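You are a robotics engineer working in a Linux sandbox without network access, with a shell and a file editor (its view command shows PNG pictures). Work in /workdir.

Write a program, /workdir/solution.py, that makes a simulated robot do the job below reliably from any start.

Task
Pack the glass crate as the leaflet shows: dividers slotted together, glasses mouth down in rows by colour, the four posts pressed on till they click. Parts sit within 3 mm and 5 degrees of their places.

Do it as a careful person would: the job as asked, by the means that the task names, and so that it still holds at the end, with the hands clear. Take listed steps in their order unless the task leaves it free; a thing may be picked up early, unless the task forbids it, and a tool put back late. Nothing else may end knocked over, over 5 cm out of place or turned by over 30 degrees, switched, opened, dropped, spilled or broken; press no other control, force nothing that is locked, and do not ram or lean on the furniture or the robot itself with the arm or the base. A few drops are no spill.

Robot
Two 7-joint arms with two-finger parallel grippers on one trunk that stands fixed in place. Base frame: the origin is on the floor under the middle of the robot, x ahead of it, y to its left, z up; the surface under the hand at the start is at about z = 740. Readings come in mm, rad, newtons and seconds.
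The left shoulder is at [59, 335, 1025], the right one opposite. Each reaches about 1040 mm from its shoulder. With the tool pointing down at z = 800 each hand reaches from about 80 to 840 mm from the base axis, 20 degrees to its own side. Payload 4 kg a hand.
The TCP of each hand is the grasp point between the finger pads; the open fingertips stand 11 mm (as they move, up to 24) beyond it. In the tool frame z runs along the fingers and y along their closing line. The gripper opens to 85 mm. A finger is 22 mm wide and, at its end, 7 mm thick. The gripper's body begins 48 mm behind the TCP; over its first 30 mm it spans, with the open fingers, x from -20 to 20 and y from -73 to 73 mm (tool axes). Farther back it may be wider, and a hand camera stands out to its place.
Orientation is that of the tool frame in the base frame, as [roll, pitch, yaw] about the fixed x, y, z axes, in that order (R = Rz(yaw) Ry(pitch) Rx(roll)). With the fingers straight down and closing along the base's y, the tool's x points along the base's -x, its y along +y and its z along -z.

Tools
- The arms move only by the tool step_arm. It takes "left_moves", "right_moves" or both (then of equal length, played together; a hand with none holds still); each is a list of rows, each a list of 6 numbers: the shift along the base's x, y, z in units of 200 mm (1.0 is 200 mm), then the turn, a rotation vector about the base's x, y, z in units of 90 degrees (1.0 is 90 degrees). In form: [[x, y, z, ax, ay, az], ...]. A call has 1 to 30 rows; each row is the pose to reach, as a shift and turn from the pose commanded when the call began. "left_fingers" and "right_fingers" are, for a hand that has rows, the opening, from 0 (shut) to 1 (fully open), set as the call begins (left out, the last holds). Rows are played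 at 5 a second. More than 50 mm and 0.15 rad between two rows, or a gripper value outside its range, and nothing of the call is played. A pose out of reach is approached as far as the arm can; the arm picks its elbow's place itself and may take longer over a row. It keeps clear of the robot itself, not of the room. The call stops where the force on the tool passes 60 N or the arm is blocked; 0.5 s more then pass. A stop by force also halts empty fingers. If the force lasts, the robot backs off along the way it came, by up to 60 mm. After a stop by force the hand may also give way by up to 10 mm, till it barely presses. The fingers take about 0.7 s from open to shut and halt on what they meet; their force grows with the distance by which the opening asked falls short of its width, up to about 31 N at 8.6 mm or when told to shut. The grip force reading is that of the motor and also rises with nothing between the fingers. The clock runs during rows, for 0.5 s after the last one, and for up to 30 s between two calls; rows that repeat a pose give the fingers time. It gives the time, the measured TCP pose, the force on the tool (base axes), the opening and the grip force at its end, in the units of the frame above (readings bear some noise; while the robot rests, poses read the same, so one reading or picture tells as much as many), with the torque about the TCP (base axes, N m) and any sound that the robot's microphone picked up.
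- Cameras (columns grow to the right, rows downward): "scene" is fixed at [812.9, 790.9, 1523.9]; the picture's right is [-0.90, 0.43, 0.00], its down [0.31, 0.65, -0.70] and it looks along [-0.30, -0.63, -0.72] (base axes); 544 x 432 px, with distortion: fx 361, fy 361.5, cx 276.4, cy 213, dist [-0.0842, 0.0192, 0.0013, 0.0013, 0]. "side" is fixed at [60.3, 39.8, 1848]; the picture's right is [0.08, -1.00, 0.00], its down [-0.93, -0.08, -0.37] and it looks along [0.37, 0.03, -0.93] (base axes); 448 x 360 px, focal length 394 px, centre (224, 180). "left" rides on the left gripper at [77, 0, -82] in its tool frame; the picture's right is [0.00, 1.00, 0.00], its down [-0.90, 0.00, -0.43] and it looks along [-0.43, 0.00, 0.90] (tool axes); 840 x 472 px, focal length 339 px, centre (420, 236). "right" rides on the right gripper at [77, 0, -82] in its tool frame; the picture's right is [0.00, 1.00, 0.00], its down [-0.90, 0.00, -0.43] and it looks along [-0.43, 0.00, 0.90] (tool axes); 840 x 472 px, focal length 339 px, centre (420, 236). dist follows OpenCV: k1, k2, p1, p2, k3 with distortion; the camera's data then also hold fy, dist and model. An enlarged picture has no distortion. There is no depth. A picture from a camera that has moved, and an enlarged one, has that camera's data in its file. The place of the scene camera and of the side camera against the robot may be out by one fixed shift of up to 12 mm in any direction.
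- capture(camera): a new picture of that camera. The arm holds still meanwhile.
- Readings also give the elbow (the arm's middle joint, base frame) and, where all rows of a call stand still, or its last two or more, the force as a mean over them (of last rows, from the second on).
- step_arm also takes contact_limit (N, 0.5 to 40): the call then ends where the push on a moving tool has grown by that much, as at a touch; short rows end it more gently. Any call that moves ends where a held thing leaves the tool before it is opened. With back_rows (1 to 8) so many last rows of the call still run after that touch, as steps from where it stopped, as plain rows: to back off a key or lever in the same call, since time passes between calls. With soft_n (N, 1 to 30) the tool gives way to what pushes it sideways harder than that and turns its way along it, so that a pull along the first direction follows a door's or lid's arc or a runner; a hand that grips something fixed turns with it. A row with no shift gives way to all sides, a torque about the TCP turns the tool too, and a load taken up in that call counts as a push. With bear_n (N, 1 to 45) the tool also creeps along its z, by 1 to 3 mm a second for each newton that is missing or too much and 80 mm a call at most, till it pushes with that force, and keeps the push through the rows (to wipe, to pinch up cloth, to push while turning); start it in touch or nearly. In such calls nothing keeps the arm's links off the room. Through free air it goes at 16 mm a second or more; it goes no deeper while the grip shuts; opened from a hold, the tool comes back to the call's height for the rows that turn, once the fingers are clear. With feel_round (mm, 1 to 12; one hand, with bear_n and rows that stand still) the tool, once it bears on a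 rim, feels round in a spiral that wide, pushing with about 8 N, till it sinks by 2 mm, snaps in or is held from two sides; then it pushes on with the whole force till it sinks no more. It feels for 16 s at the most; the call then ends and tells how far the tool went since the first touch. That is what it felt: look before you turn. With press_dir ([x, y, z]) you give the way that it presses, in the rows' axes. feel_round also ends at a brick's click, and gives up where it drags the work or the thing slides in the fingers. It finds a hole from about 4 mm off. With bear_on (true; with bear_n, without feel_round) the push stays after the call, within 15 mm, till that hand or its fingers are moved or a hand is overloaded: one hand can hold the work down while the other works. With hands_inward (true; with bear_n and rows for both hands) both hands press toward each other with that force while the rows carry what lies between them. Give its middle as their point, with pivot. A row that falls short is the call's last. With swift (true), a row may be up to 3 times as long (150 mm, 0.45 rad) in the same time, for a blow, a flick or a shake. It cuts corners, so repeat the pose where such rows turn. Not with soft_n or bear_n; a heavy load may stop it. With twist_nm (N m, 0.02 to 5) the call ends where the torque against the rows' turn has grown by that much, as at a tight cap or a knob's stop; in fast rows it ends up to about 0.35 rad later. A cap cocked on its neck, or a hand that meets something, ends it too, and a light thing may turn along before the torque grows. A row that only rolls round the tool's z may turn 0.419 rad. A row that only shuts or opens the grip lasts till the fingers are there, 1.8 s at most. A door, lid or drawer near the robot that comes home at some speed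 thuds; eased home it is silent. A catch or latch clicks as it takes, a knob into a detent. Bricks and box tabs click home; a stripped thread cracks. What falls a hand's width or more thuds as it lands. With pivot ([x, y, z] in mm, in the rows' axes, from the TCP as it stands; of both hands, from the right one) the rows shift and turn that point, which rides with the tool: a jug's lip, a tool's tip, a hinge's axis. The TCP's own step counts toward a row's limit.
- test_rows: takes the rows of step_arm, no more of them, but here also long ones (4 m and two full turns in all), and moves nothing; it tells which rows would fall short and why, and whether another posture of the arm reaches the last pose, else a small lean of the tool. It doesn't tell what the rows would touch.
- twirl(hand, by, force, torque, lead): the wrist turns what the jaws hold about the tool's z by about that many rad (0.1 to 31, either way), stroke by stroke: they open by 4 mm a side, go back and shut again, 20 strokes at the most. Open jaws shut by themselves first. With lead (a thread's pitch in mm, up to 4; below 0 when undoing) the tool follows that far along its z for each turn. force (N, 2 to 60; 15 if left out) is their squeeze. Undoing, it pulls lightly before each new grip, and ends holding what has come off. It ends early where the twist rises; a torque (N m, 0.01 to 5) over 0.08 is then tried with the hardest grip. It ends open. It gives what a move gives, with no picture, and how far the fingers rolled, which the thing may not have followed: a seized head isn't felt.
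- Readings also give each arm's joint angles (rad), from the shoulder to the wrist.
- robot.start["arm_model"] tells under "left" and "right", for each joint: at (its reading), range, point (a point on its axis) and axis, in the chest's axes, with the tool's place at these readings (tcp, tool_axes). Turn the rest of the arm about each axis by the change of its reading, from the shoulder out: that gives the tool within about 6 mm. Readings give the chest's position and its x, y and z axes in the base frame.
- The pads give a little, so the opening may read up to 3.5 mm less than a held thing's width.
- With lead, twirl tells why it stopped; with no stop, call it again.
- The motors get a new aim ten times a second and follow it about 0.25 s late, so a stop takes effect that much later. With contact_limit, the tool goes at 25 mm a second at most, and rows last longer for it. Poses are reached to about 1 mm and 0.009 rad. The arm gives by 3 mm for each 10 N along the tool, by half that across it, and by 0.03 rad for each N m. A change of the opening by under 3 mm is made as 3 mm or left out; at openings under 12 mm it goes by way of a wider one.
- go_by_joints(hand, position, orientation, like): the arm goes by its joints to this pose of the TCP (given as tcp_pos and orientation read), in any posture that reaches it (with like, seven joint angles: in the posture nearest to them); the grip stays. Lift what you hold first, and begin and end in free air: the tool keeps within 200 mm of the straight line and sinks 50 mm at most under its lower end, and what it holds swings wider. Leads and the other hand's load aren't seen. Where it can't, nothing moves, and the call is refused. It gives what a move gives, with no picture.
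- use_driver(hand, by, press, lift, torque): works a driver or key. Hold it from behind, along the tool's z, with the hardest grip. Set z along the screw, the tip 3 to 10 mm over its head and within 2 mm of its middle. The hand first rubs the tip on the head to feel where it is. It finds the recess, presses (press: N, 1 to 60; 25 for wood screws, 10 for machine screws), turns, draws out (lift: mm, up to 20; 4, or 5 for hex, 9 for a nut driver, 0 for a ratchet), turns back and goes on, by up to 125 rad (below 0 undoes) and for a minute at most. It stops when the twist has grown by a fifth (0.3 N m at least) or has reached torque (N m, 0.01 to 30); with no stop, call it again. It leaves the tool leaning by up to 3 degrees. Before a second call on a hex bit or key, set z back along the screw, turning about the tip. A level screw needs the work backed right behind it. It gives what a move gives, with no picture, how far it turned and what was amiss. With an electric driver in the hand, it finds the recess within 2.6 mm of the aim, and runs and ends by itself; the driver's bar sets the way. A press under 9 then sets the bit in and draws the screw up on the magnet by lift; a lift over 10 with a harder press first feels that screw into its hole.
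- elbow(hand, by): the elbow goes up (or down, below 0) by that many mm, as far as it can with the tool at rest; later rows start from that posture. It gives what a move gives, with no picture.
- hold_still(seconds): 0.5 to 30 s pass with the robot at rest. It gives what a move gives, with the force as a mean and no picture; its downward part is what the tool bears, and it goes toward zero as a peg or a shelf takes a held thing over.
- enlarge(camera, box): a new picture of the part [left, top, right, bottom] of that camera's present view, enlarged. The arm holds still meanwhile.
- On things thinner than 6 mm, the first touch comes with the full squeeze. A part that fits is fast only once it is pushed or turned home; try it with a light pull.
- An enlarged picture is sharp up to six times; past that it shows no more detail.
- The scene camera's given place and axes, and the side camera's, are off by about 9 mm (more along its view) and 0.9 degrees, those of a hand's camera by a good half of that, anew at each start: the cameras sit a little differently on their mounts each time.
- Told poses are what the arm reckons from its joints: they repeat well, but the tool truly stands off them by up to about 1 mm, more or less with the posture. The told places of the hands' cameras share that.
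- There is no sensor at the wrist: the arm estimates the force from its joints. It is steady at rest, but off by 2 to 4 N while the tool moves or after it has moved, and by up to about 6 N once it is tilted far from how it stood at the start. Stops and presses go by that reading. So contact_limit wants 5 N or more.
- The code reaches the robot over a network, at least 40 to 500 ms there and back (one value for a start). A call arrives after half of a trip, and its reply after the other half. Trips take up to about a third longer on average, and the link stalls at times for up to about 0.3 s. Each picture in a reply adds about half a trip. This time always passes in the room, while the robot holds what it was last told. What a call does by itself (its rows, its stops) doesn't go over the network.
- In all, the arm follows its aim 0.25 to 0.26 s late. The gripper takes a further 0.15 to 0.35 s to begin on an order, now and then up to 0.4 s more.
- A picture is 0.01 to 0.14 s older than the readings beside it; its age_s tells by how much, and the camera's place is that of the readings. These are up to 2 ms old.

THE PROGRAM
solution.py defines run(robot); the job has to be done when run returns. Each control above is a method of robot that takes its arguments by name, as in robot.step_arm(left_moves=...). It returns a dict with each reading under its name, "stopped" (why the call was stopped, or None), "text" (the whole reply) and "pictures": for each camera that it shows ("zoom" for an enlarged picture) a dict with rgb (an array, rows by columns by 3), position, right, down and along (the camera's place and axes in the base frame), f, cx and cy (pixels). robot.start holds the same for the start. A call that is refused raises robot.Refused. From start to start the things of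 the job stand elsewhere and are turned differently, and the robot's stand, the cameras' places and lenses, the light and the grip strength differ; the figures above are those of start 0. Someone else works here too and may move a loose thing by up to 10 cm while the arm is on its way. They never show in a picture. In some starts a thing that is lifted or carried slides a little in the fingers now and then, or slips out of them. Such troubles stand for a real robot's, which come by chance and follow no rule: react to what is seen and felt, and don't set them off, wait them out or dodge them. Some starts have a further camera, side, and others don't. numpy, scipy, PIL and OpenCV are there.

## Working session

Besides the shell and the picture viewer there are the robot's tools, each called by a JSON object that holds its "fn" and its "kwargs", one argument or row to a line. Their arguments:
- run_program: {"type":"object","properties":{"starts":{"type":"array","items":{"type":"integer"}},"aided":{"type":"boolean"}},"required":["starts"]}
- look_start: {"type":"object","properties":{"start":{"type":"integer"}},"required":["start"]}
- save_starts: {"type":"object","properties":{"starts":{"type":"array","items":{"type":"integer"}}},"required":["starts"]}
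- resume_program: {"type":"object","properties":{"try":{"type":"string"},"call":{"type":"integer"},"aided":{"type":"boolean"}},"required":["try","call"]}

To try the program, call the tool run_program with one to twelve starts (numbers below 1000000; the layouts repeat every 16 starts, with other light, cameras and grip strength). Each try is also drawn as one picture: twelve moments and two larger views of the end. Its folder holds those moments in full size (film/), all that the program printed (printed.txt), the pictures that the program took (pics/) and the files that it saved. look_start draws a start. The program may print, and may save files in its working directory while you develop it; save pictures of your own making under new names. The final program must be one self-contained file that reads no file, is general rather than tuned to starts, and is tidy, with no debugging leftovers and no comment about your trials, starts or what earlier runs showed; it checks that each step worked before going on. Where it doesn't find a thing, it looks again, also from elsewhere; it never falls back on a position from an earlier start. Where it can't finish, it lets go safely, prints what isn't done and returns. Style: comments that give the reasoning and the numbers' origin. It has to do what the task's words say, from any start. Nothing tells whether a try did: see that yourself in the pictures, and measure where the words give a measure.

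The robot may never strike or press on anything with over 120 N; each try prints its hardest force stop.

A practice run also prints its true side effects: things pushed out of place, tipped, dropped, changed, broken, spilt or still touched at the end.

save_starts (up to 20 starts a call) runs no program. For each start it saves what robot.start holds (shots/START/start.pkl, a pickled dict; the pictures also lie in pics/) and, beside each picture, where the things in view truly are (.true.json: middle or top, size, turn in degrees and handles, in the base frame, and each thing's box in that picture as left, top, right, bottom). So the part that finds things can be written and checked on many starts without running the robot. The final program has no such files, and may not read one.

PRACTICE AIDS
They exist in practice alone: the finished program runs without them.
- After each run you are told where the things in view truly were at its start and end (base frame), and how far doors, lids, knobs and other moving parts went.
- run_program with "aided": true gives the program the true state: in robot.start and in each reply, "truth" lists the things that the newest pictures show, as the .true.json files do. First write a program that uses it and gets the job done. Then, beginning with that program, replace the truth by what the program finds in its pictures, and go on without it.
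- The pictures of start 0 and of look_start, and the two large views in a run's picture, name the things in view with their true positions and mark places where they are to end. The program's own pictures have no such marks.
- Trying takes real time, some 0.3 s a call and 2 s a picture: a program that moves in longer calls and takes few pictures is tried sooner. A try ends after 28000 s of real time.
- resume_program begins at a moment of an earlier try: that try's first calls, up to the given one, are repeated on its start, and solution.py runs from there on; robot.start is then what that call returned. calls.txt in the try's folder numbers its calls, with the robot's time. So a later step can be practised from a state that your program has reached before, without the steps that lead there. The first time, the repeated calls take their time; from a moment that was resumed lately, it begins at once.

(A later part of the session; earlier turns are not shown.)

```bash
cd /workdir; cat dev/p1_base.py dev/p6_hand.py
```

```text
"""Packs the glass crate: dividers, glasses by colour, stacking posts.

Lengths are in mm, angles in degrees, forces in N, and places in the base frame
unless a comment says otherwise.
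"""
import contextlib
import itertools

import cv2
import numpy as np
from scipy.ndimage import uniform_filter
from scipy.spatial.transform import Rotation

# ---------------------------------------------------------------------------
# The robot (from its data sheet, and from pictures of one hand by the other)
# ---------------------------------------------------------------------------
TABLE = 740.0
FULLY_OPEN = 85.0
SHOULDER = {"left": np.array([59.0, 335.0, 1025.0]), "right": np.array([59.0, -335.0, 1025.0])}
WRIST_BACK = 310.0          # wrist joint to TCP, by the arm's model
CAMERA_PLACE = np.array([77.0, 0.0, -81.0])                       # tool frame
CAMERA_AXES = np.array([[0.0, 1.0, 0.0], [-0.9024, 0.0, -0.431], [-0.431, 0.0, 0.9024]])
UP = np.array([0.0, 0.0, 1.0])


class Setback(Exception):
    """A step didn't work; it may be tried again."""


def turn_z(angle):
    c, s = np.cos(np.radians(angle)), np.sin(np.radians(angle))
    return np.array([[c, -s, 0.0], [s, c, 0.0], [0.0, 0.0, 1.0]])


def turn_y(angle):
    c, s = np.cos(np.radians(angle)), np.sin(np.radians(angle))
    return np.array([[c, 0.0, s], [0.0, 1.0, 0.0], [-s, 0.0, c]])


def turned_by(vector):
    return Rotation.from_rotvec(vector, degrees=True).as_matrix()


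def heading(angle):
    """The level unit vector at this angle from the base's x."""
    return turn_z(angle)[:, 0]


def bearing(vector):
    return np.degrees(np.arctan2(vector[1], vector[0]))


def wrapped(angle, period=360.0):
    return (angle + period / 2) % period - period / 2


def unit(vectors):
    return vectors / np.maximum(np.linalg.norm(vectors, axis=-1, keepdims=True), 1e-9)


def angle_between(a, b):
    return float(np.degrees(np.arccos(np.clip(unit(a) @ unit(b), -1, 1))))


def cheapest(options):
    """The choice with the lowest cost, of pairs (cost, choice)."""
    return min(options, key=lambda option: option[0])[1]


def apart(a, b):
    """The level distance between two places."""
    return float(np.hypot(a[0] - b[0], a[1] - b[1]))


def tool_axes(yaw, tilt=0.0):
    """The tool pointing down, its camera looking toward `yaw`. A tilt above 0 swings the
    fingers toward that side about their closing line, which puts the camera low."""
    return turn_z(yaw) @ turn_y(-tilt) @ np.diag([-1.0, 1.0, -1.0])


def fingertip(opening):
    """How far the tips stand beyond the TCP: 11 mm open and 24 mm shut, on a 57 mm link."""
    return 24.2 - 57.0 + np.sqrt(57.0 ** 2 - (opening / 2 - 5.5) ** 2)


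# ---------------------------------------------------------------------------
# Moving a hand
# ---------------------------------------------------------------------------
UPPER_ARM, FOREARM = 421.0, 314.0
TRAVEL_HEIGHT = 900.0       # a held glass hangs 64 mm lower and still clears the others
DIVIDER_TRAVEL_HEIGHT = 866.0       # it hangs 45 mm lower and meets nothing over 800 high
LONGEST_CALL = 22           # rows; they turn by under half a turn, which a rotation vector can hold
SHARES = np.linspace(0, 1, 41)      # of a way, at which it is checked
PARKED = {"left": np.array([460.0, 420.0, 950.0]), "right": np.array([480.0, -350.0, 950.0])}


class Dropped(Setback):
    """What the hand held has left it, at `place`."""

    def __init__(self, part, place):
        super().__init__(f"the {part.name} slipped out of the fingers")
        self.place = place


class OutOfReach(Setback):
    """The arm couldn't get where it was sent."""


def stand_of(axes):
    """A tool's stand as a yaw about its own axis and a lean (a rotation vector) from straight down."""
    along = axes[:, 2]
    lean = unit(np.cross(along, UP)) * angle_between(along, -UP)
    return bearing(-turned_by(-lean) @ axes[:, 0]), lean


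def raised_elbow(wrist):
    """The elbow at its highest for this place of the wrist, both from the shoulder."""
    distance, out = np.linalg.norm(wrist), unit(wrist)
    foot = min((distance ** 2 + UPPER_ARM ** 2 - FOREARM ** 2) / (2 * distance), UPPER_ARM)
    return foot * out + np.sqrt(UPPER_ARM ** 2 - foot ** 2) * unit(UP - out[2] * out)


def gentle_shares(rows):
    """How far along a move of this many full rows each row is, with short ones at both ends."""
    pace = np.r_[0.4, np.ones(int(np.ceil(rows)) - 1), 0.7, 0.3] if rows > 1 else np.array([0.6, 0.4])
    return np.cumsum(pace) / pace.sum()


def hand_boxes(opening):
    """The half of the hand at +y, as boxes (lowest and highest corner) in the tool frame."""
    half, tip = opening / 2, fingertip(opening)
    return np.array([((-11, half, tip - 38), (11, half + 7, tip)),               # pad
                     ((-9, half + 7, tip - 45), (9, half + 14, tip - 10)),       # its back
                     ((-16, half, tip - 60), (16, half + 24, tip - 34)),         # knuckle
                     ((-20, 0, -78), (20, half + 36, tip - 48)),                 # links
                     ((-40, 0, -150), (40, 45, -78)),                            # body
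                     ((-57, 0, -125), (-30, 25, -85)),                           # cable box
                     ((55, 0, -170), (103, 48, -82)),                            # camera
                     ((-48, 0, -330), (60, 48, -150))])                          # wrist


def hand_skin(tcp, axes, opening, count=2):
    """For each of the hand's boxes and each side, count x count x count points that span it."""
    boxes, shares = hand_boxes(opening), box_corners(*[np.linspace(0, 1, count)] * 3)
    points = boxes[:, :1] + shares * (boxes[:, 1:] - boxes[:, :1])
    return np.stack([points, points * [1, -1, 1]], axis=1) @ axes.T + tcp


def hand_clearance(tcp, axes, opening, points, most=15.0):
    """The distance, up to `most`, from the hand to the nearest of these points."""
    boxes = hand_boxes(opening)
    local = (points - tcp) @ axes
    local[:, 1] = np.abs(local[:, 1])
    local = local[np.all((local > boxes.min(axis=(0, 1)) - most) & (local < boxes.max(axis=(0, 1)) + most), axis=1)]
    outside = np.maximum(boxes[:, None, 0] - local, local - boxes[:, None, 1])
    distances = np.linalg.norm(np.maximum(outside, 0), axis=-1) + np.minimum(outside.max(axis=-1), 0)
    return distances.min(initial=most)


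class Hand:
    """One arm with its gripper and camera."""

    def __init__(self, robot, side):
        self.robot, self.side = robot, side
        self.mount = np.zeros(6)
        self.held = None            # the part in the fingers, in the tool's frame
        self.grasp = None           # how it was taken
        self.wall = -1e4            # the y of a wall beside this arm
        self.clicks = 0
        self.read(robot.start)

    def read(self, reply):
        self.reply = reply
        self.tcp = np.array(reply[self.side + "_tcp_pos"], float)
        self.axes = Rotation.from_euler("xyz", reply[self.side + "_orientation"]).as_matrix()
        self.opening = reply[self.side + "_width"]
        self.force = np.array(reply[self.side + "_force"], float)  #D
        self.joints, self.elbow = reply[self.side + "_joint angles"], reply[self.side + "_elbow"]
        self.yaw, self.lean = stand_of(self.axes)
        self.clicks += any(line.startswith("heard") and ("snap" in line or "click" in line)
                           for line in reply["text"].splitlines())
        if self.held and (self.opening < self.grasp.width / 2 or "held thing left" in (reply.get("stopped") or "")):
            part, self.held = self.held, None
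            raise Dropped(part, self.tcp)
        return reply

    @property
    def carried(self):
        """The held part in the base frame."""
        return self.held.out_of(self.tcp, self.axes)

    @property
    def travel_height(self):
        return DIVIDER_TRAVEL_HEIGHT if self.held and self.held.kind == "divider" else TRAVEL_HEIGHT

    @property
    def inward(self):
        """The level direction from the TCP to the shoulder."""
        return heading(bearing(SHOULDER[self.side] - self.tcp))

    def middle_yaw(self, place):
        """Amid the wrist's one turn of travel the camera looks back at the shoulder."""
        return bearing(np.asarray(place) - SHOULDER[self.side]) + 180.0

    def wrist(self, place, axes):
        """From the shoulder to the wrist joint."""
        return np.asarray(place) - WRIST_BACK * axes[:, 2] - SHOULDER[self.side]

    def bend_and_roll(self, place, axes):
        """The last two joints with the elbow up, from how the forearm lies in the tool's frame."""
        reach = self.wrist(place, axes)
        forearm = (reach - raised_elbow(reach)) @ axes
        return angle_between(forearm, UP), bearing(forearm)

    def strain(self, place, axes):
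        """How awkward a pose is: near 0 well inside the arm's range, 1 or more at its limits."""
        reach = self.wrist(place, axes)
        distance = np.linalg.norm(reach)
        if not 250 < distance < UPPER_ARM + FOREARM:
            return 9.0
        bend, roll = np.abs(self.bend_and_roll(place, axes))
        wrist, camera = SHOULDER[self.side] + reach, place + axes @ CAMERA_PLACE
        # The elbow folds to 243 mm. The wrist rolls by 175 degrees and bends by 117; nearly straight
        # it may flip. It keeps some 60 mm from the base's axis and the wall, and 160 from the other shoulder.
        return max((distance - 660) / 55, (340 - distance) / 65, (bend - 95) / 17, (35 - bend) / 35,
                   (roll - 130) / 40, np.sqrt(roll / 1800),
                   (190 - apart(wrist, (0, 0))) / 80, (self.wall + 130 - min(wrist[1], camera[1])) / 50,
                   (290 - apart(wrist, SHOULDER[self.side] * [1, -1, 1])) / 80)

    @property
    def wound_up(self):
        """Whether the shoulder or the wrist has gone over into its mirror posture. That reaches
        the same poses, but meets the stops of the rolling joints."""
        return max(np.abs(self.joints[0:5:2])) > 1.5 or self.joints[5] < 0.3

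    def go_by_joints(self, place):
        """To this place, pointing down, with the elbow up and the rolling joints amid their
        travel. Tells whether the robot found a way."""
        try:
            self.read(self.robot.go_by_joints(hand=self.side, position=place.tolist(), orientation=[np.pi, 0.0, 0.0],
                                              like=[0.0, 0.1, 0.0, 1.5, 0.0, 1.5, 0.0]))
        except self.robot.Refused:
            return False
        return True

    def turn_wrist(self, angles):
        """Takes the wrist's three joints straight to these angles, by just under the 0.15 rad of a row."""
        now = np.array(self.joints[4:])
        line = np.linspace(now, angles, int(np.abs(angles - now).sum() / 0.14) + 2)
        stands = Rotation.from_euler("ZYZ", line * [1, -1, 1]).as_matrix()
        self.play_freely([(self.tcp + WRIST_BACK * (axes - self.axes)[:, 2], axes)
                          for axes in self.axes @ stands[0].T @ stands[1:]])

    def unwind(self):
        """Brings the arm into its usual posture, high over its parking place."""
        home = np.r_[PARKED[self.side][:2], 1090.0]
        with contextlib.suppress(OutOfReach):
            self.rise(home[2])
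        if self.go_by_joints(home):
            return
        with contextlib.suppress(OutOfReach):
            self.go(home * [1, 0.7, 1], tool_axes(180))         # room for the hand to swing
        if self.joints[5] < 0:
            # By joints the robot won't take a loaded wrist through its straight posture. Rows do,
            # if they cross it sideways, where the elbow can't swing out to avoid it.
            self.turn_wrist([np.copysign(1.5, self.joints[4]), -0.4, 0.0])
            self.turn_wrist([self.joints[4], 0.5, self.joints[6]])
            print('   wrist turned over', self.joints)  #D
        if not self.go_by_joints(home):
            self.go(home, tool_axes(180))

    def park(self):
        if self.wound_up:
            self.unwind()
        self.rise()
        if apart(self.tcp, PARKED[self.side]) > 60 or np.linalg.norm(self.lean) > 10:
            self.go(PARKED[self.side], tool_axes(180))

    def play(self, poses, opening=None, **options):
        """One call of step_arm. The rows are counted from the pose as read, while the robot
        counts from the pose last commanded: that takes out what the last move left over."""
        rows = [[*((place - self.tcp) / 200).tolist(),
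                 *(Rotation.from_matrix(axes @ self.axes.T).as_rotvec(degrees=True) / 90).tolist()]
                for place, axes in poses]
        options[self.side + "_moves"] = rows
        if opening is not None:
            options[self.side + "_fingers"] = float(np.clip(opening / FULLY_OPEN, 0, 1))
        try:
            return self.read(self.robot.step_arm(**options))
        except self.robot.Refused as refusal:
            raise Setback(f"a move of the {self.side} arm was refused ({refusal})") from None

    def play_freely(self, poses, opening=None):
        for first in range(0, len(poses), LONGEST_CALL):
            reply = self.play(poses[first:first + LONGEST_CALL], opening)
            if reply["stopped"] or "out of reach" in reply["text"]:
                raise OutOfReach(f"the {self.side} arm didn't get there ({reply['stopped'] or 'out of reach'})")

    def route(self, place, axes, righted=False):
        """The pose as a function of the share of the way from here to there. The TCP goes straight,
        but bends outward where the wrist would pass closer to the shoulder than the elbow folds.
        A righted tool loses its lean halfway."""
        yaw, lean = stand_of(axes)
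        turn = wrapped(yaw - self.yaw)
        nearest = min(300.0, *(np.hypot(*self.wrist(*end)[:2]) for end in ((self.tcp, self.axes), (place, axes))))

        def pose(share):
            leaning = (self.lean + share * (lean - self.lean)) * (1 - righted * np.sin(np.pi * share))
            turned = turned_by(leaning) @ tool_axes(self.yaw + share * turn)
            point = self.tcp + share * (place - self.tcp)
            out = self.wrist(point, turned) * [1, 1, 0]
            return point + unit(out) * max(0.0, nearest - np.linalg.norm(out)), turned

        if np.linalg.norm(place - self.tcp) > 100 or abs(turn) + np.linalg.norm(lean - self.lean) > 30:
            # The hand turns the long way round where the short one would take the wrist past its stop.
            rolls = np.array([self.bend_and_roll(*pose(share))[1] for share in SHARES])
            turn -= 360 * np.round((rolls[0] + wrapped(np.diff(rolls)).sum()) / 360)
        return pose

    def path(self, place, axes):
        """Poses from here to there that start and end gently. A wrist that comes within 25 degrees
        of straight may flip, so on a long way the tool is righted where that helps."""
        routes = pose, righted = self.route(place, axes), self.route(place, axes, righted=True)
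        bend, righted_bend = (min(self.bend_and_roll(*route(share))[0] for share in SHARES) for route in routes)
        if apart(place, self.tcp) > 100 and bend < 25 and righted_bend > max(18, bend):
            pose = righted
        points, stands = map(np.array, zip(*map(pose, SHARES)))
        # A row may go 50 mm and turn by 8.6 degrees; a load is carried more gently.
        ways = np.linalg.norm(np.diff(points, axis=0), axis=1) / (30.0 if self.held else 45.0)
        turns = np.degrees(Rotation.from_matrix(stands[1:] @ stands[:-1].transpose(0, 2, 1)).magnitude()) / 7.5
        rows = np.r_[0, np.cumsum(np.maximum(ways, turns) + 1e-6)]
        return [pose(share) for share in np.interp(gentle_shares(rows[-1]) * rows[-1], rows, SHARES)]

    def go(self, place, axes, opening=None, rest=0):
        """A move through free air. The elbow, 65 mm in radius, swings out by up to 14 mm a row
        as the hand turns, so near the wall the move goes in stretches with the elbow raised between."""
        poses = self.path(np.array(place, float), axes)
        poses += poses[-1:] * rest
        while poses:
            upright = SHOULDER[self.side] + raised_elbow(self.wrist(self.tcp, self.axes))
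            if self.elbow[1] < min(self.wall + 170, upright[1] - 25):
                print('   elbow', np.round(self.elbow), upright.round(), self.wall)  #D
                with contextlib.suppress(self.robot.Refused):
                    self.read(self.robot.elbow(hand=self.side, by=float(upright[2] - self.elbow[2] + 20)))
                print('      ->', np.round(self.elbow))  #D
            rows = int(np.clip((self.elbow[1] - self.wall - 85) / 14, 4, LONGEST_CALL))
            self.play_freely(poses[:rows], opening)
            del poses[:rows]

    def pose_at(self, place, axes):
        """Like `go`, and then takes out what is left: moves end up to 1 mm and 0.5 degrees off."""
        self.go(place, axes, rest=2)
        if np.linalg.norm(self.tcp - place) > 0.5:
            self.go(place, axes, rest=1)

    def shift(self, way, step):
        self.play_freely([(self.tcp + share * way, self.axes) for share in gentle_shares(np.linalg.norm(way) / step)])

    def rise(self, height=None):
        way = (height or self.travel_height) - self.tcp[2]
        if way > 1:
            self.shift(way * UP, 30.0 if self.held else 45.0)

    def back_off(self):
        """Goes up, slowly at first. Where the robot's own body or the arm's length bars that way,
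        it gives up half of its lean or draws in a little, whichever strains it less."""
        try:
            if self.tcp[2] < self.travel_height - 40:
                self.shift(30 * UP, 10.0)
            self.rise()
        except OutOfReach:
            poses = [(self.tcp + 30 * UP, turned_by(self.lean / 2) @ tool_axes(self.yaw)),
                     (self.tcp + 30 * (UP + self.inward), self.axes)]
            self.go(*min(poses, key=lambda pose: self.strain(*pose)))
            self.rise()

    def travel(self, place, axes, opening=None):
        """Up, across and down to `place`."""
        self.rise()
        self.go([place[0], place[1], max(place[2], self.travel_height)], axes, opening)
        self.go(place, axes, rest=2)

    def feel(self, way, limit=8.0, step=2.5):
        """Goes by `way` and tells whether a touch stopped it. The arm follows 0.25 s late and
        gives 0.3 mm a newton, so each mm of `step` adds up to 4 N to a touch."""
        places = np.linspace(self.tcp, self.tcp + way, int(np.linalg.norm(way) / step) + 2)[1:]
        for part in np.array_split(places, (len(places) + 29) // 30):
            if self.play([(place, self.axes) for place in part], contact_limit=limit)["stopped"]:
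                return True
        return False

    def press(self, push):
        """Presses straight down. The arm gives 0.3 mm a newton, and as it gives its joints carry
        the hand outward by a quarter of that, which the way is slanted to make up for."""
        self.feel((0.3 * push + 7) * (0.25 * self.inward - UP), push, 1.0)

    def feel_round(self, width, push):
        """Searches in a spiral for the way down, and pushes on when it has found it."""
        self.play([(self.tcp, self.axes)] * 2, bear_n=push, feel_round=width, press_dir=[0.0, 0.0, -1.0])

    def grip(self, opening):
        self.play([(self.tcp, self.axes)] * 2, opening)

    def close_on(self, grasp):
        """Shuts the fingers, and checks by their opening that the part is between them."""
        self.grip(0)
        print('   gripped', self.opening, self.tcp - grasp.tcp, self.force)  #D
        if abs(self.opening - grasp.width) > min(4.0, grasp.width / 2):
            self.grip(grasp.width + grasp.play)
            raise Setback(f"the fingers didn't close on the {grasp.part.name}")
        self.grasp, self.held = grasp, grasp.part.within(self.tcp, self.axes)
        self.held.origin[1] += grasp.held.middle[1] - self.held.middle[1]      # the fingers centre it

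    def let_go(self, wider, away=45.0 * UP):
        """Opens the fingers and leaves the part, which it returns as it was left."""
        part, self.held = self.carried, None
        self.grip(max(self.opening, self.grasp.width) + wider)
        self.shift(away, 15.0)
        return part

    def look(self):
        picture = self.robot.capture(camera=self.side)["pictures"][self.side]
        return View(picture, self.tcp, self.axes, self.opening, self.mount).veil_fingers()

    def look_from(self, eye, axes):
        """Brings the camera to `eye` and takes a picture once the arm is at rest."""
        self.rise()
        self.go(eye - axes @ CAMERA_PLACE, axes, None if self.held else FULLY_OPEN, rest=2)
        view = self.look()
        if self.held:
            view.veil(self.carried.skin())
        return view

    def look_at(self, place, height, yaw, back, obstacles=np.zeros((0, 3))):
        """A picture of a place on the table from about `height` over it and `back` before it,
        with the yaw and tilt near this one that suit the arm best."""
        options = []
        for turn, tilt, higher in itertools.product(range(-30, 31, 10), (0, -10, 10, -20, 20), (0, 70)):
            eye, axes = np.r_[place[:2], TABLE + height + higher] - back * heading(yaw), tool_axes(yaw + turn, tilt)
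            tcp = eye - axes @ CAMERA_PLACE
            options.append((4 * self.strain(tcp, axes) ** 2 + abs(turn) / 60 + abs(tilt) / 30 + higher / 50
                            + 15 - hand_clearance(tcp, axes, FULLY_OPEN, obstacles), (eye, axes)))
        return self.look_from(*cheapest(options))
```

```bash
cd /workdir; cat dev/p9_job.py
```

```text
# ---------------------------------------------------------------------------
# The job
# ---------------------------------------------------------------------------
# Over its place a part is first held high enough to clear all that is in the crate, then just
# over what it has to enter.
LOOK_HEIGHT = {"divider": 74.0, "glass": 72.0, "post": 32.0}
ENTRY_HEIGHT = {"divider": 45.0, "glass": 45.0, "post": 16.0}
# How much lower than reckoned the floor is felt for; a divider's height in the hand shows poorly.
OVERTRAVEL = {"divider": 20.0, "glass": 3.0}
OPEN_TO_LEAVE = {"divider": 12.0, "glass": 7.0, "post": 8.0}        # more than the part's width
LEAST_SHARE = {"divider": 0.5, "glass": 0.33, "post": 0.5}          # of its edges, for a part to count as seen
DETOUR = {PACK: 0.0, SHIFT: 2.4, PASS: 3.0}
# A post that was taken lying has to be packed with the tool leaning by 46 degrees. Where that
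# would cost more than this, it is stood up and taken again from above.
STANDING_UP = 1.5
MEETING_HEIGHT = 960.0      # a level hand's camera hangs 103 mm lower, and clears the packed crate
TRIES = 6


class NoRoom(Setback):
    """There is nowhere to put down what a hand holds."""


class Job(Scene):
    def __init__(self, robot):
        super().__init__(robot)
        self.failed = []        # poses (TCP, axes) that didn't work
        self.unheard = []       # the places of posts that are on their pegs, but haven't clicked

    @property
    def clicks(self):
        return self.left.clicks + self.right.clicks

    # ----- choosing how -----
    def pose_cost(self, hand, tcp, axes, openings, obstacles):
        """0 for a pose that is easy and has room all round; from about 3 on it is likely to fail."""
        strain = max(hand.strain(tcp, axes), hand.strain(np.r_[tcp[:2], TRAVEL_HEIGHT], axes))
        if strain > 2:
            return 99.0
        over_floor = hand_skin(tcp, axes, max(openings))[2:, ..., 2].min() - TRAY       # all but the fingers
        room = min(over_floor, *(hand_clearance(tcp, axes, opening, obstacles) for opening in openings))
        failures = sum(1 + 2 * (np.trace(axes.T @ other_axes) > 2.8)                    # within 25 degrees
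                       for other, other_axes in self.failed if np.linalg.norm(tcp - other) < 30)
        return 6 * strain ** 2 + max(0.0, 8 - room) ** 2 / 25 + 6 * max(0.0, 0.5 - room) + failures

    def grasp_cost(self, hand, grasp, obstacles):
        return (self.pose_cost(hand, grasp.tcp, grasp.axes, (grasp.width, grasp.width + grasp.play), obstacles)
                + grasp.lean / 60 + 2 / grasp.play + DETOUR[grasp.use] + grasp.width / 60 * (grasp.use == SHIFT))

    def packing_options(self, hand, grasp, held, place):
        """Pairs of cost and yaw for putting a part that is held like this into its place."""
        target = self.in_place(place)
        obstacles = self.obstacles(target.origin, but=grasp.part)
        deepest = target.origin - 3 * UP * (place.kind == "post")          # the pads give under the press
        yaws = bearing(target.axes[:, 0]) + np.arange(0, 360, 180 if place.kind == "divider" else 15)
        return [(self.pose_cost(hand, *pose_for(held, deepest, yaw), [grasp.width + OPEN_TO_LEAVE[place.kind]], obstacles), yaw)
                for yaw in yaws]

    def grasp_options(self, hand, parts, place=None, use=None):
        """Pairs of cost and (hand, grasp) for taking one of these parts, and for packing it there."""
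        options, packing = [], {}
        for part in parts:
            obstacles = self.obstacles(part.middle, but=part)
            # What lies in the crate is in the way of all else; a doubtful find may be false.
            urgency = 8.0 * self.over_crate(part) - 4 * max(0.0, SURE_SHARE - part.share)
            grasps = grasps_of(part, use)
            holds = [tuple(np.round(grasp.held.origin)) if place and grasp.use == PACK else None for grasp in grasps]
            for hold, grasp in zip(holds, grasps):
                if hold and hold not in packing:
                    packing[hold] = min(self.packing_options(hand, grasp, grasp.held, place))[0]
                    if grasp.lying_post:
                        packing[hold] = min(packing[hold], STANDING_UP)
            later = min((packing[hold] for hold in holds if hold), default=0.0)         # for one that is taken twice
            options += [(self.grasp_cost(hand, grasp, obstacles) + packing.get(hold, later) - urgency, (hand, grasp))
                        for hold, grasp in zip(holds, grasps)]
        return options

    def choose(self, place):
        """The hand and the grasp by which a part gets to this place most easily."""
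        parts = [part for part in self.loose if part.name == place.name]
        hand = self.hand_for(place.kind)
        options = self.grasp_options(hand, parts, place)
        if any(self.hand_near(part.middle) is not hand for part in parts):
            options += [(cost + 1, choice) for cost, choice in self.grasp_options(self.other(hand), parts, place)]
        if not options:
            raise Setback(f"no {place.name} was found that can be taken")
        hand, grasp = cheapest(options)
        print('chose', grasp.part.name, grasp.part.middle.round(), hand.side, grasp.use, 'yaw %.0f lean %.0f w %.0f+%.0f cost %.2f' % (stand_of(grasp.axes)[0], grasp.lean, grasp.width, grasp.play, min(o[0] for o in options)), np.round(grasp.point), 't', hand.reply['time_s'])  #D
        return hand, grasp

    # ----- taking and putting down -----
    def take(self, hand, grasp):
        """Looks at the part again from just above, since it may have been moved, and takes it."""
        part, closing = grasp.part, grasp.axes[:, 1]
        up = unit(UP - closing[2] * closing)            # along the pads
        # Where a search has found it again after a failure, a poorer picture has to do.
        again = any(np.linalg.norm(tcp - grasp.tcp) < 70 for tcp, _ in self.failed)
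        self.make_way(hand)
        self.failed.append((grasp.tcp, grasp.axes))     # until it has worked
        self.trouble = part.middle
        hand.travel(grasp.tcp + 50 * up, grasp.axes, grasp.width + grasp.play)
        for _ in range(3):
            # A picture that was aimed well off may show a divider's far end only, which
            # leaves its length and its height mixed up.
            expected = grasp.part.moved(np.r_[grasp.part.origin[:2], part.origin[2]])
            seen = seen_closely(hand.look(), expected)
            print('   refind', seen.origin - part.origin, round(seen.share, 2))  #D
            if seen.share < LEAST_SHARE[part.kind] * (0.7 if again else 1.0):
                raise Setback(f"the {part.name} isn't where it was")
            grasp = grasp.on(seen)
            hand.pose_at(grasp.tcp + 50 * up, grasp.axes)
            if np.linalg.norm(seen.middle - expected.middle) < 7:
                break
        met = hand.feel(grasp.tcp + 10 * up * grasp.to_floor - hand.tcp, step=5.0)
        if grasp.to_floor and not met and hand.feel(grasp.tcp - hand.tcp, 6.0, 1.5):
            # The tips are aimed 3 mm under the part; they reach farther as they close.
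            met = (hand.tcp - grasp.tcp) @ up > 5.5
            print('   floor', hand.tcp - grasp.tcp, hand.force)  #D
            hand.shift(1.2 * up, 2.0)
        if met:
            raise Setback(f"the fingers met something on their way to the {part.name}")
        hand.close_on(grasp)
        self.failed.pop()
        self.trouble = None
        self.loose.remove(part)
        self.stands += [seen.origin] if seen.kind == "glass" and seen.lean < 1 else []
        hand.shift(20 * up, 10.0)
        hand.rise()

    def rests_for(self, grasp):
        """Poses in which a part that is held by this grasp could be put down: behind the crate, in a
        holder or before the crate, where a glass stood, or on the tray that the dividers have left."""
        part, yaw = grasp.part, wrapped(self.crate[2], 90)
        if grasp.use == PACK or grasp.use == SHIFT and part.kind == "divider":
            part = part.moved(part.origin, np.eye(3))
        spots = [(np.r_[self.crate[:2], TABLE] + far * heading(yaw), yaw + 90) for far in (160, -145)]
        if part.kind == "divider":
            spots += [(holder.origin, bearing(holder.axes[:, 0])) for holder in self.holders if part.lean < 1]
        else:
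            on_tray = [self.tray.origin + x * self.tray.axes[:, 0] for x in (-60, -20, 20, 60) if part.kind == "post"]
            spots = spots[:1] + [(spot, 0) for spot in self.stands + on_tray]
        part = part.within(np.r_[part.middle[:2], part.skin()[:, 2].min()], turn_z(bearing(part.axes[:, 0])))
        return [part.out_of(spot, turn_z(yaw + turn)) for spot, yaw in spots
                for turn in range(0, 360, 180 if part.kind == "divider" else 30)]

    def set_aside(self, hand):
        """Puts the held part down on a free spot, so that it is easy to take from there, and returns it."""
        options = []
        for rest in self.rests_for(hand.grasp):
            grasp, obstacles = hand.grasp.on(rest), self.obstacles(rest.middle)
            room = np.linalg.norm(obstacles - rest.middle, axis=1).min(initial=45.0)
            cost = self.pose_cost(hand, grasp.tcp, grasp.axes, [grasp.width + 10], obstacles) + (45 - room) / 4
            if cost < 12 and grasp.lean < 60 and not self.over_crate(rest):
                options.append((cost + min([9.0] + [self.grasp_cost(hand, g, obstacles) for g in grasps_of(rest, PACK)[:3]]), grasp))
        if not options:
            raise NoRoom(f"the {hand.side} hand reaches no free spot for the {hand.held.name}")
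        grasp = cheapest(options)
        self.make_way(hand)
        hand.travel(grasp.tcp + 50 * UP, grasp.axes)
        hand.pose_at(grasp.tcp + 50 * UP, grasp.axes)
        hand.feel(-38 * UP, step=5.0)
        # A part that hangs askew touches early, and turns in the fingers as they go on.
        for _ in range(4):
            height = hand.tcp[2]
            hand.feel((grasp.tcp[2] - 2 - height) * UP, 6.0, 1.5)
            if hand.tcp[2] > height - 3 or hand.tcp[2] < grasp.tcp[2] + 2:
                break
        print('   laid', grasp.part.middle, hand.tcp - grasp.tcp, hand.force)  #D
        part = hand.let_go(10)
        part.share, self.trouble = 1.0, part.middle
        self.loose.append(part)
        return part

    def look_in_hand(self, hand):
        """A picture that tells how the part lies in the fingers, and in which it is then veiled.
        A part slides the way that is down, now or when it was lifted."""
        view = hand.look()
        downs = [-hand.axes[2], -hand.grasp.axes[2]]
        held = seen_in_hand(view, hand.held, downs[:1 + (angle_between(*downs) > 20)])
        print('   held', held.middle - hand.held.middle, 'tilt %.1f' % (upright_tilt(held) - upright_tilt(hand.held)), round(held.share, 2), 'w', hand.opening)  #D
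        if held.share > (0.4 if np.linalg.norm(held.middle - hand.held.middle) < 4 else 0.6):
            hand.held = held
        if held.kind == "glass" and hand.grasp.use == PACK:
            colour = glass_colour([view], hand.carried)
            if colour not in (None, held.colour):
                hand.held.colour = hand.grasp.part.colour = colour
                raise Setback(f"the glass in the hand is {colour}")
        view.veil(hand.carried.skin())
        return view

    # ----- from hand to hand, for a part that doesn't stand as it is to be packed -----
    def meeting(self, giver, taker):
        """The giver's pose (TCP, axes) and the taker's grasp that suit both arms best. Each arm
        stays on its own side, and they meet beside the crate where they can."""
        held, across = giver.held, unit(SHOULDER[taker.side] - SHOULDER[giver.side])
        skin = hand_skin(np.zeros(3), np.eye(3), giver.grasp.width + giver.grasp.play, 4).reshape(-1, 3)
        widest = max(grasp.play for grasp in grasps_of(held, PACK, 180))
        takes = [((30 - hand_clearance(g.tcp, g.axes, g.width + g.play, skin, 30.0)) ** 2 / 150, g)
                 for g in grasps_of(held, PACK, 180) if g.play == widest]
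        gives = []
        for aside in (-220, 0, 220):
            spot = np.array([430.0, self.crate[1] + aside, MEETING_HEIGHT])
            obstacles = self.obstacles(spot)
            obstacles = obstacles[obstacles[:, 2] > MEETING_HEIGHT - 130]
            for lean, swing, yaw in itertools.product((10, 30, 45, 60, 75, 88), (0, -30, 30, -60, 60), range(0, 360, 30)):
                axes = turned_by(lean * heading(bearing(across) + swing - 90)) @ tool_axes(yaw)
                tcp = spot - axes @ held.middle
                cost = max(self.pose_cost(giver, place, axes, [giver.grasp.width], obstacles)
                           for place in (tcp, tcp - 80 * across - 60 * axes[:, 2]))
                gives.append((cost + 0.8 * (aside == 0) + lean / 200 + axes[0, 2] ** 2, tcp, axes, obstacles))
        best = (12.0, None)
        for (cost, tcp, axes, obstacles), (crowding, grasp) in itertools.product(sorted(gives, key=lambda give: give[0]), takes):
            along = axes @ grasp.axes[:, 2]
            if cost + crowding < best[0] and along[2] < 0.04 and along @ across < 0.1:
                grasp = grasp.on(held.out_of(tcp, axes))
                total = cost + crowding + grasp.lean / 200 + along[0] ** 2 + max(
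                    self.pose_cost(taker, grasp.tcp - back * along, grasp.axes, [grasp.width], obstacles) for back in (0, 130))
                best = min(best, (total, (tcp, axes, grasp)), key=lambda option: option[0])
        if best[1] is None:
            raise Setback(f"the hands can't pass the {held.name} as it is held")
        print('   meeting %.2f' % best[0], best[1][0], best[1][1][:, 2], best[1][2].tcp, best[1][2].axes[:, 2])  #D
        return best[1]

    def hand_over(self, giver):
        """Passes the held part to the other hand, which it returns."""
        taker = self.other(giver)
        self.look_in_hand(giver)
        tcp, axes, grasp = self.meeting(giver, taker)
        along, own_side = grasp.axes[:, 2], 80 * unit(SHOULDER[giver.side] * [0, 1, 0])
        self.make_way(giver)
        self.failed += [(tcp, axes), (grasp.tcp, grasp.axes)]
        giver.rise(MEETING_HEIGHT - 20)
        giver.park()
        taker.rise(grasp.tcp[2] - 130 * along[2])
        taker.go(grasp.tcp - 130 * along, grasp.axes, grasp.width + grasp.play)
        try:
            giver.go(tcp + own_side, axes)
            giver.pose_at(tcp, axes)
            self.look_in_hand(giver)
            grasp = grasp.on(giver.carried)
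            taker.go(grasp.tcp - 50 * along, grasp.axes, rest=2)
            seen = seen_in_air(taker.look(), giver.carried, giver.axes)
            print('   in air', (seen.middle - giver.carried.middle) @ grasp.axes, angle_between(seen.axes[:, 2], giver.carried.axes[:, 2]), round(seen.share, 2))  #D
            grasp = grasp.on(seen) if seen.share > 0.4 else grasp
            taker.pose_at(grasp.tcp - 50 * grasp.axes[:, 2], grasp.axes)
            if taker.feel(grasp.tcp - taker.tcp, step=4.0):
                raise Setback(f"the {taker.side} hand met something on its way to the {grasp.part.name}")
            taker.close_on(grasp)
            giver.let_go(giver.grasp.play, -60 * giver.axes[:, 2])
            del self.failed[-2:]
        finally:
            taker.shift(-120 * taker.axes[:, 2], 20.0)
            giver.shift(own_side, 20.0)
        giver.park()
        return taker

    # ----- packing -----
    def fetch(self, place):
        """Takes a part for this place and returns the hand. Where a fallen one lies hemmed in, what
        leaves the fingers no room is moved away first."""
        for _ in range(3):
            hand, grasp = self.choose(place)
            room, nearest = min([(15.0, None)] + [(hand_clearance(grasp.tcp, grasp.axes, grasp.width + grasp.play, part.skin()), part)
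                                                  for part in self.loose if part.name != place.name], key=lambda pair: pair[0])
            options = self.grasp_options(hand, [nearest]) if room < 0.5 else []
            if all(cost > 12 for cost, _ in options):
                break
            print('   clearing', nearest.name, nearest.middle, room)  #D
            self.take(*cheapest(options))
            self.set_aside(hand)
        self.take(hand, grasp)
        return hand

    def take_anew(self, hand, place):
        options = self.grasp_options(hand, [self.set_aside(hand)], place, PACK)
        if not options:
            raise Setback(f"the {place.name} didn't come to rest so that it can be packed")
        self.take(*cheapest(options))

    def regrasp(self, hand, place):
        """Returns the hand that holds this one's part, once it is held the way it can be packed."""
        if hand.grasp.use == PASS:
            return self.hand_over(hand)
        if hand.grasp.use == SHIFT:
            self.take_anew(hand, place)
        if hand.grasp.lying_post and min(self.packing_options(hand, hand.grasp, hand.held, place))[0] > STANDING_UP:
            self.take_anew(hand, place)
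        return hand

    def aim(self, hand, place, yaw):
        """Carries the held part over its place. From a picture of both it works out the hand's
        pose with the part in its place."""
        kind = place.kind
        tcp, axes = pose_for(hand.held, self.in_place(place).origin, yaw)
        # A divider is drawn back so that the far wall shows, a post so that its peg does.
        aside = {"divider": -35.0, "glass": 0.0, "post": 14.0 if upright_tilt(hand.held) > -25 else -22.0}[kind]
        hand.travel(tcp + LOOK_HEIGHT[kind] * UP + aside * heading(yaw), axes)
        view = self.look_in_hand(hand)
        if kind == "post":
            peg, share = fit_peg(view, self.crate, place.origin)
            print('   peg', peg - self.in_place(place).origin, round(share, 2))  #D
            if share < 0.6:
                self.crate_lost(hand)
            target = place.moved(peg)
        else:
            target = self.in_place(place, self.crate_in(hand, view))
        if kind == "divider":
            yaw += wrapped(bearing(target.axes[:, 0]) - bearing(axes @ hand.held.axes[:, 0]), 180)
        return pose_for(hand.held, np.r_[target.origin[:2], self.in_place(place).origin[2]], yaw)

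    def press_on(self, hand, seat, pushes):
        """Presses a post down with these forces in turn, till it clicks; `seat` is the TCP's height
        then. Off by a millimetre, a post stops on the peg's top, 10 mm over its seat, or on the
        taper below that. Force would wedge it there, so it is first moved round under a light push."""
        clicks = hand.clicks
        hand.feel((seat - hand.tcp[2] - 8) * UP, step=1.5)
        print('   touched', hand.tcp[2] - seat, hand.force)  #D
        for push in pushes:
            if hand.clicks == clicks and hand.tcp[2] - seat > 2.5:
                hand.feel_round(4 if hand.tcp[2] - seat > 8.5 else 2, 20)
                print('   felt round', hand.tcp[2] - seat, hand.force)  #D
            if hand.clicks == clicks:
                hand.press(push)
                print('   pressed', hand.tcp[2] - seat, hand.force)  #D

    def press_from_above(self, place):
        """Presses a post that is on its peg with the shut fingertips, harder than a grip can:
        push fits go home with 30 N at most. Far out the tool has to lean, and presses with the
        tips' lower edge. Returns the hand."""
        top, options = self.in_place(place).at(POST_HEIGHT * UP), []
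        for hand, (tilt, edge) in itertools.product(self.hands, ((0, 0), (-15, -9), (-30, -9))):
            axes = tool_axes(hand.middle_yaw(top), tilt)
            seat = top - axes @ (edge, 0, fingertip(0))
            options.append((self.pose_cost(hand, seat, axes, [0], np.zeros((0, 3))) - tilt / 20, (hand, seat, axes)))
        hand, seat, axes = cheapest(options)
        self.make_way(hand)
        hand.travel(seat + 20 * UP, axes, 0.0)
        hand.pose_at(seat + 20 * UP, axes)
        self.press_on(hand, seat[2], (25, 35))
        print('   pressed top', hand.side, np.linalg.norm(hand.lean).round(), hand.tcp - seat, hand.force)  #D
        hand.shift(30 * UP, 10.0)
        return hand

    def lower_in(self, hand, place, yaw):
        """One attempt to bring the held part into its place, where it is then let go. Caught on a
        wall or a divider it stops 18 mm or more too high; a little less is a slide in the fingers."""
        kind, clicks = place.kind, hand.clicks
        tcp, axes = self.aim(hand, place, yaw)
        hand.pose_at(tcp + LOOK_HEIGHT[kind] * UP, axes)
        if hand.feel((ENTRY_HEIGHT[kind] - LOOK_HEIGHT[kind]) * UP, step=5.0):
            return False
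        hand.pose_at(tcp + ENTRY_HEIGHT[kind] * UP, axes)
        print('   aimed', hand.tcp - tcp)  #D
        if kind == "post":
            self.press_on(hand, tcp[2], (20, 27))       # about 15 N do; from 28 N on it slides in the fingers
        else:
            hand.feel((tcp[2] - hand.tcp[2] - OVERTRAVEL[kind]) * UP)
        print('   lowered', hand.tcp - tcp, hand.force)  #D
        # A post that has come down its peg sticks there; pulling it off would lift the crate.
        if hand.clicks == clicks and hand.tcp[2] - tcp[2] > (4 if kind == "post" else 12):
            return False
        self.trouble = hand.tcp         # until the part has been seen in its place
        hand.let_go(OPEN_TO_LEAVE[kind])
        return True

    def insert(self, hand, place):
        for _ in range(3):
            self.make_way(hand)
            options = self.packing_options(hand, hand.grasp, hand.held, place)
            yaw = cheapest(options)
            print('   place yaw %.0f cost %.2f' % (yaw, min(options)[0]))  #D
            try:
                if self.lower_in(hand, place, yaw):
                    return
                print(f"The {place.name} didn't go in.")
                if place.kind == "divider":         # caught at one end it has turned in the fingers
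                    break
            except OutOfReach as setback:
                print(f"Setback: {setback}.")
                self.failed.append(pose_for(hand.held or hand.grasp.held, self.in_place(place).origin, yaw))
                if not hand.held:
                    raise
            hand.shift(45 * UP, 10.0)
        raise Setback(f"the {place.name} wouldn't go in")

    def check(self, hand, place):
        """Looks whether the part sits in its place. A divider's height shows only from the side."""
        hand.rise()
        if place.kind == "divider":
            middle = in_crate(self.crate, -2.5 * place.origin * [1, 1, 0])
            hand.go(np.r_[middle[:2], TRAVEL_HEIGHT + 20], tool_axes(hand.yaw), rest=2)
        view = hand.look()
        target = self.in_place(place, None if place.kind == "post" else self.crate_in(hand, view))
        seen = seen_in_place([view], target)
        print('   check', (seen.middle - target.middle) @ target.axes, '%.1f deg' % angle_between(seen.axes[:, 2], UP), round(seen.share, 2))  #D
        if seen.share < 0.35 or not sits_in(seen, target):
            raise Setback(f"the {place.name} isn't seen in its place")

    def pack(self, place):
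        for hand in self.hands:
            if hand.held and hand.held.name != place.name:
                self.set_aside(hand)
        hand = next((hand for hand in self.hands if hand.held), None)
        if not hand and (place.kind not in self.searched or all(part.name != place.name for part in self.loose)):
            self.search(place)
        if place in self.packed:
            return
        target, clicks = self.in_place(place), self.clicks
        on_peg = [part for part in self.loose if part.kind == "post" == place.kind and apart(part.middle, target.middle) < 6]
        if on_peg and not hand:
            self.loose.remove(on_peg[0])
        else:
            hand = self.regrasp(hand or self.fetch(place), place)
            self.insert(hand, place)
        if place.kind != "post":
            self.check(hand, place)
        elif self.clicks == clicks:
            hand = self.press_from_above(place)
            if self.clicks == clicks:
                self.check(hand, place)
                self.unheard.append(place)
        self.trouble = None
        self.packed.append(place)

    def inspect(self, tolerance):
        """Looks the packed glasses over from two sides, as they have play in their cells and later
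        work may have shifted them. One that is off by more than `tolerance` is to be packed anew."""
        hand, sights = self.right, {place: [] for place in self.packed if place.kind == "glass"}
        self.make_way(hand)
        for side in (-60, 60):
            view = hand.look_at(self.crate, 250, hand.middle_yaw(in_crate(self.crate, UP)) + side, 70)
            crate = self.crate_in(hand, view)
            for place, seen in sights.items():
                seen.append(seen_in_place([view], self.in_place(place, crate)))
                seen[-1].origin -= self.in_place(place, crate).origin
        for place, seen in sights.items():
            off = np.average([s.origin for s in seen], axis=0, weights=[s.share ** 2 + 1e-3 for s in seen])
            print('inspect', place.name, off @ turn_z(self.crate[2]), [(s.origin[:2].round(1).tolist(), round(s.share, 2)) for s in seen])  #D
            if np.hypot(*off[:2]) > tolerance:
                self.packed.remove(place)
                self.loose.append(self.in_place(place).moved(self.in_place(place).origin + off))
                self.loose[-1].share = 1.0

    def recover(self):
        """After a setback both hands go up, and what they hold is put down to be taken anew."""
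        for hand in self.hands:
            hand.back_off()
        for hand in self.hands:
            if hand.held:
                with contextlib.suppress(NoRoom):       # it is then tried again as it is held
                    self.set_aside(hand)

    def persist(self, step, *arguments):
        for tries in range(TRIES):
            try:
                if tries:
                    self.recover()
                return step(*arguments)
            except Setback as setback:
                print(f"Setback: {setback}.")
                self.searched.clear()
                if isinstance(setback, Dropped):
                    self.trouble = setback.place
        raise Setback(f"a step failed {TRIES} times over")

    def do(self):
        """Packs up to the last glass and then up to the last post, each time till all sits well.
        Of the 3 mm allowed, the pictures' own error takes some."""
        self.persist(self.prepare)
        for kinds, tolerances in ((("divider", "glass"), (2.2, 2.6, None)), (("glass", "post"), (2.6, 2.8, None))):
            for tolerance in tolerances:
                waiting = [place for place in self.places if place.kind in kinds and place not in self.packed]
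                for place in waiting:
                    if place not in self.packed:
                        self.persist(self.pack, place)
                if waiting and tolerance:
                    self.persist(self.inspect, tolerance)
        # A post that was wedged on its peg has had time to settle.
        for place in 2 * self.unheard:
            clicks = self.clicks
            if place in self.unheard:
                self.persist(self.press_from_above, place)
            if self.clicks > clicks:
                self.unheard.remove(place)

    def leave(self):
        """Takes the hands clear. What one still holds is set aside, or else lowered till it rests."""
        for hand in self.hands:
            with contextlib.suppress(Setback):
                hand.back_off()
                if hand.held:
                    self.set_aside(hand)
            with contextlib.suppress(Setback):
                if hand.held:
                    hand.feel((TABLE - hand.tcp[2]) * UP, 6.0)
                    hand.let_go(10)
                hand.park()


def run(robot):
    job = Job(robot)
    try:
        job.do()
    except Setback as setback:
        print(f"Giving up: {setback}.")
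    job.leave()
    undone = ([f"{place.name} not packed" for place in job.places if place not in job.packed]
              + [f"{place.name} not heard to click" for place in job.unheard])
    print("Not done: " + ", ".join(undone) + "." if undone else "The crate is packed.")
```

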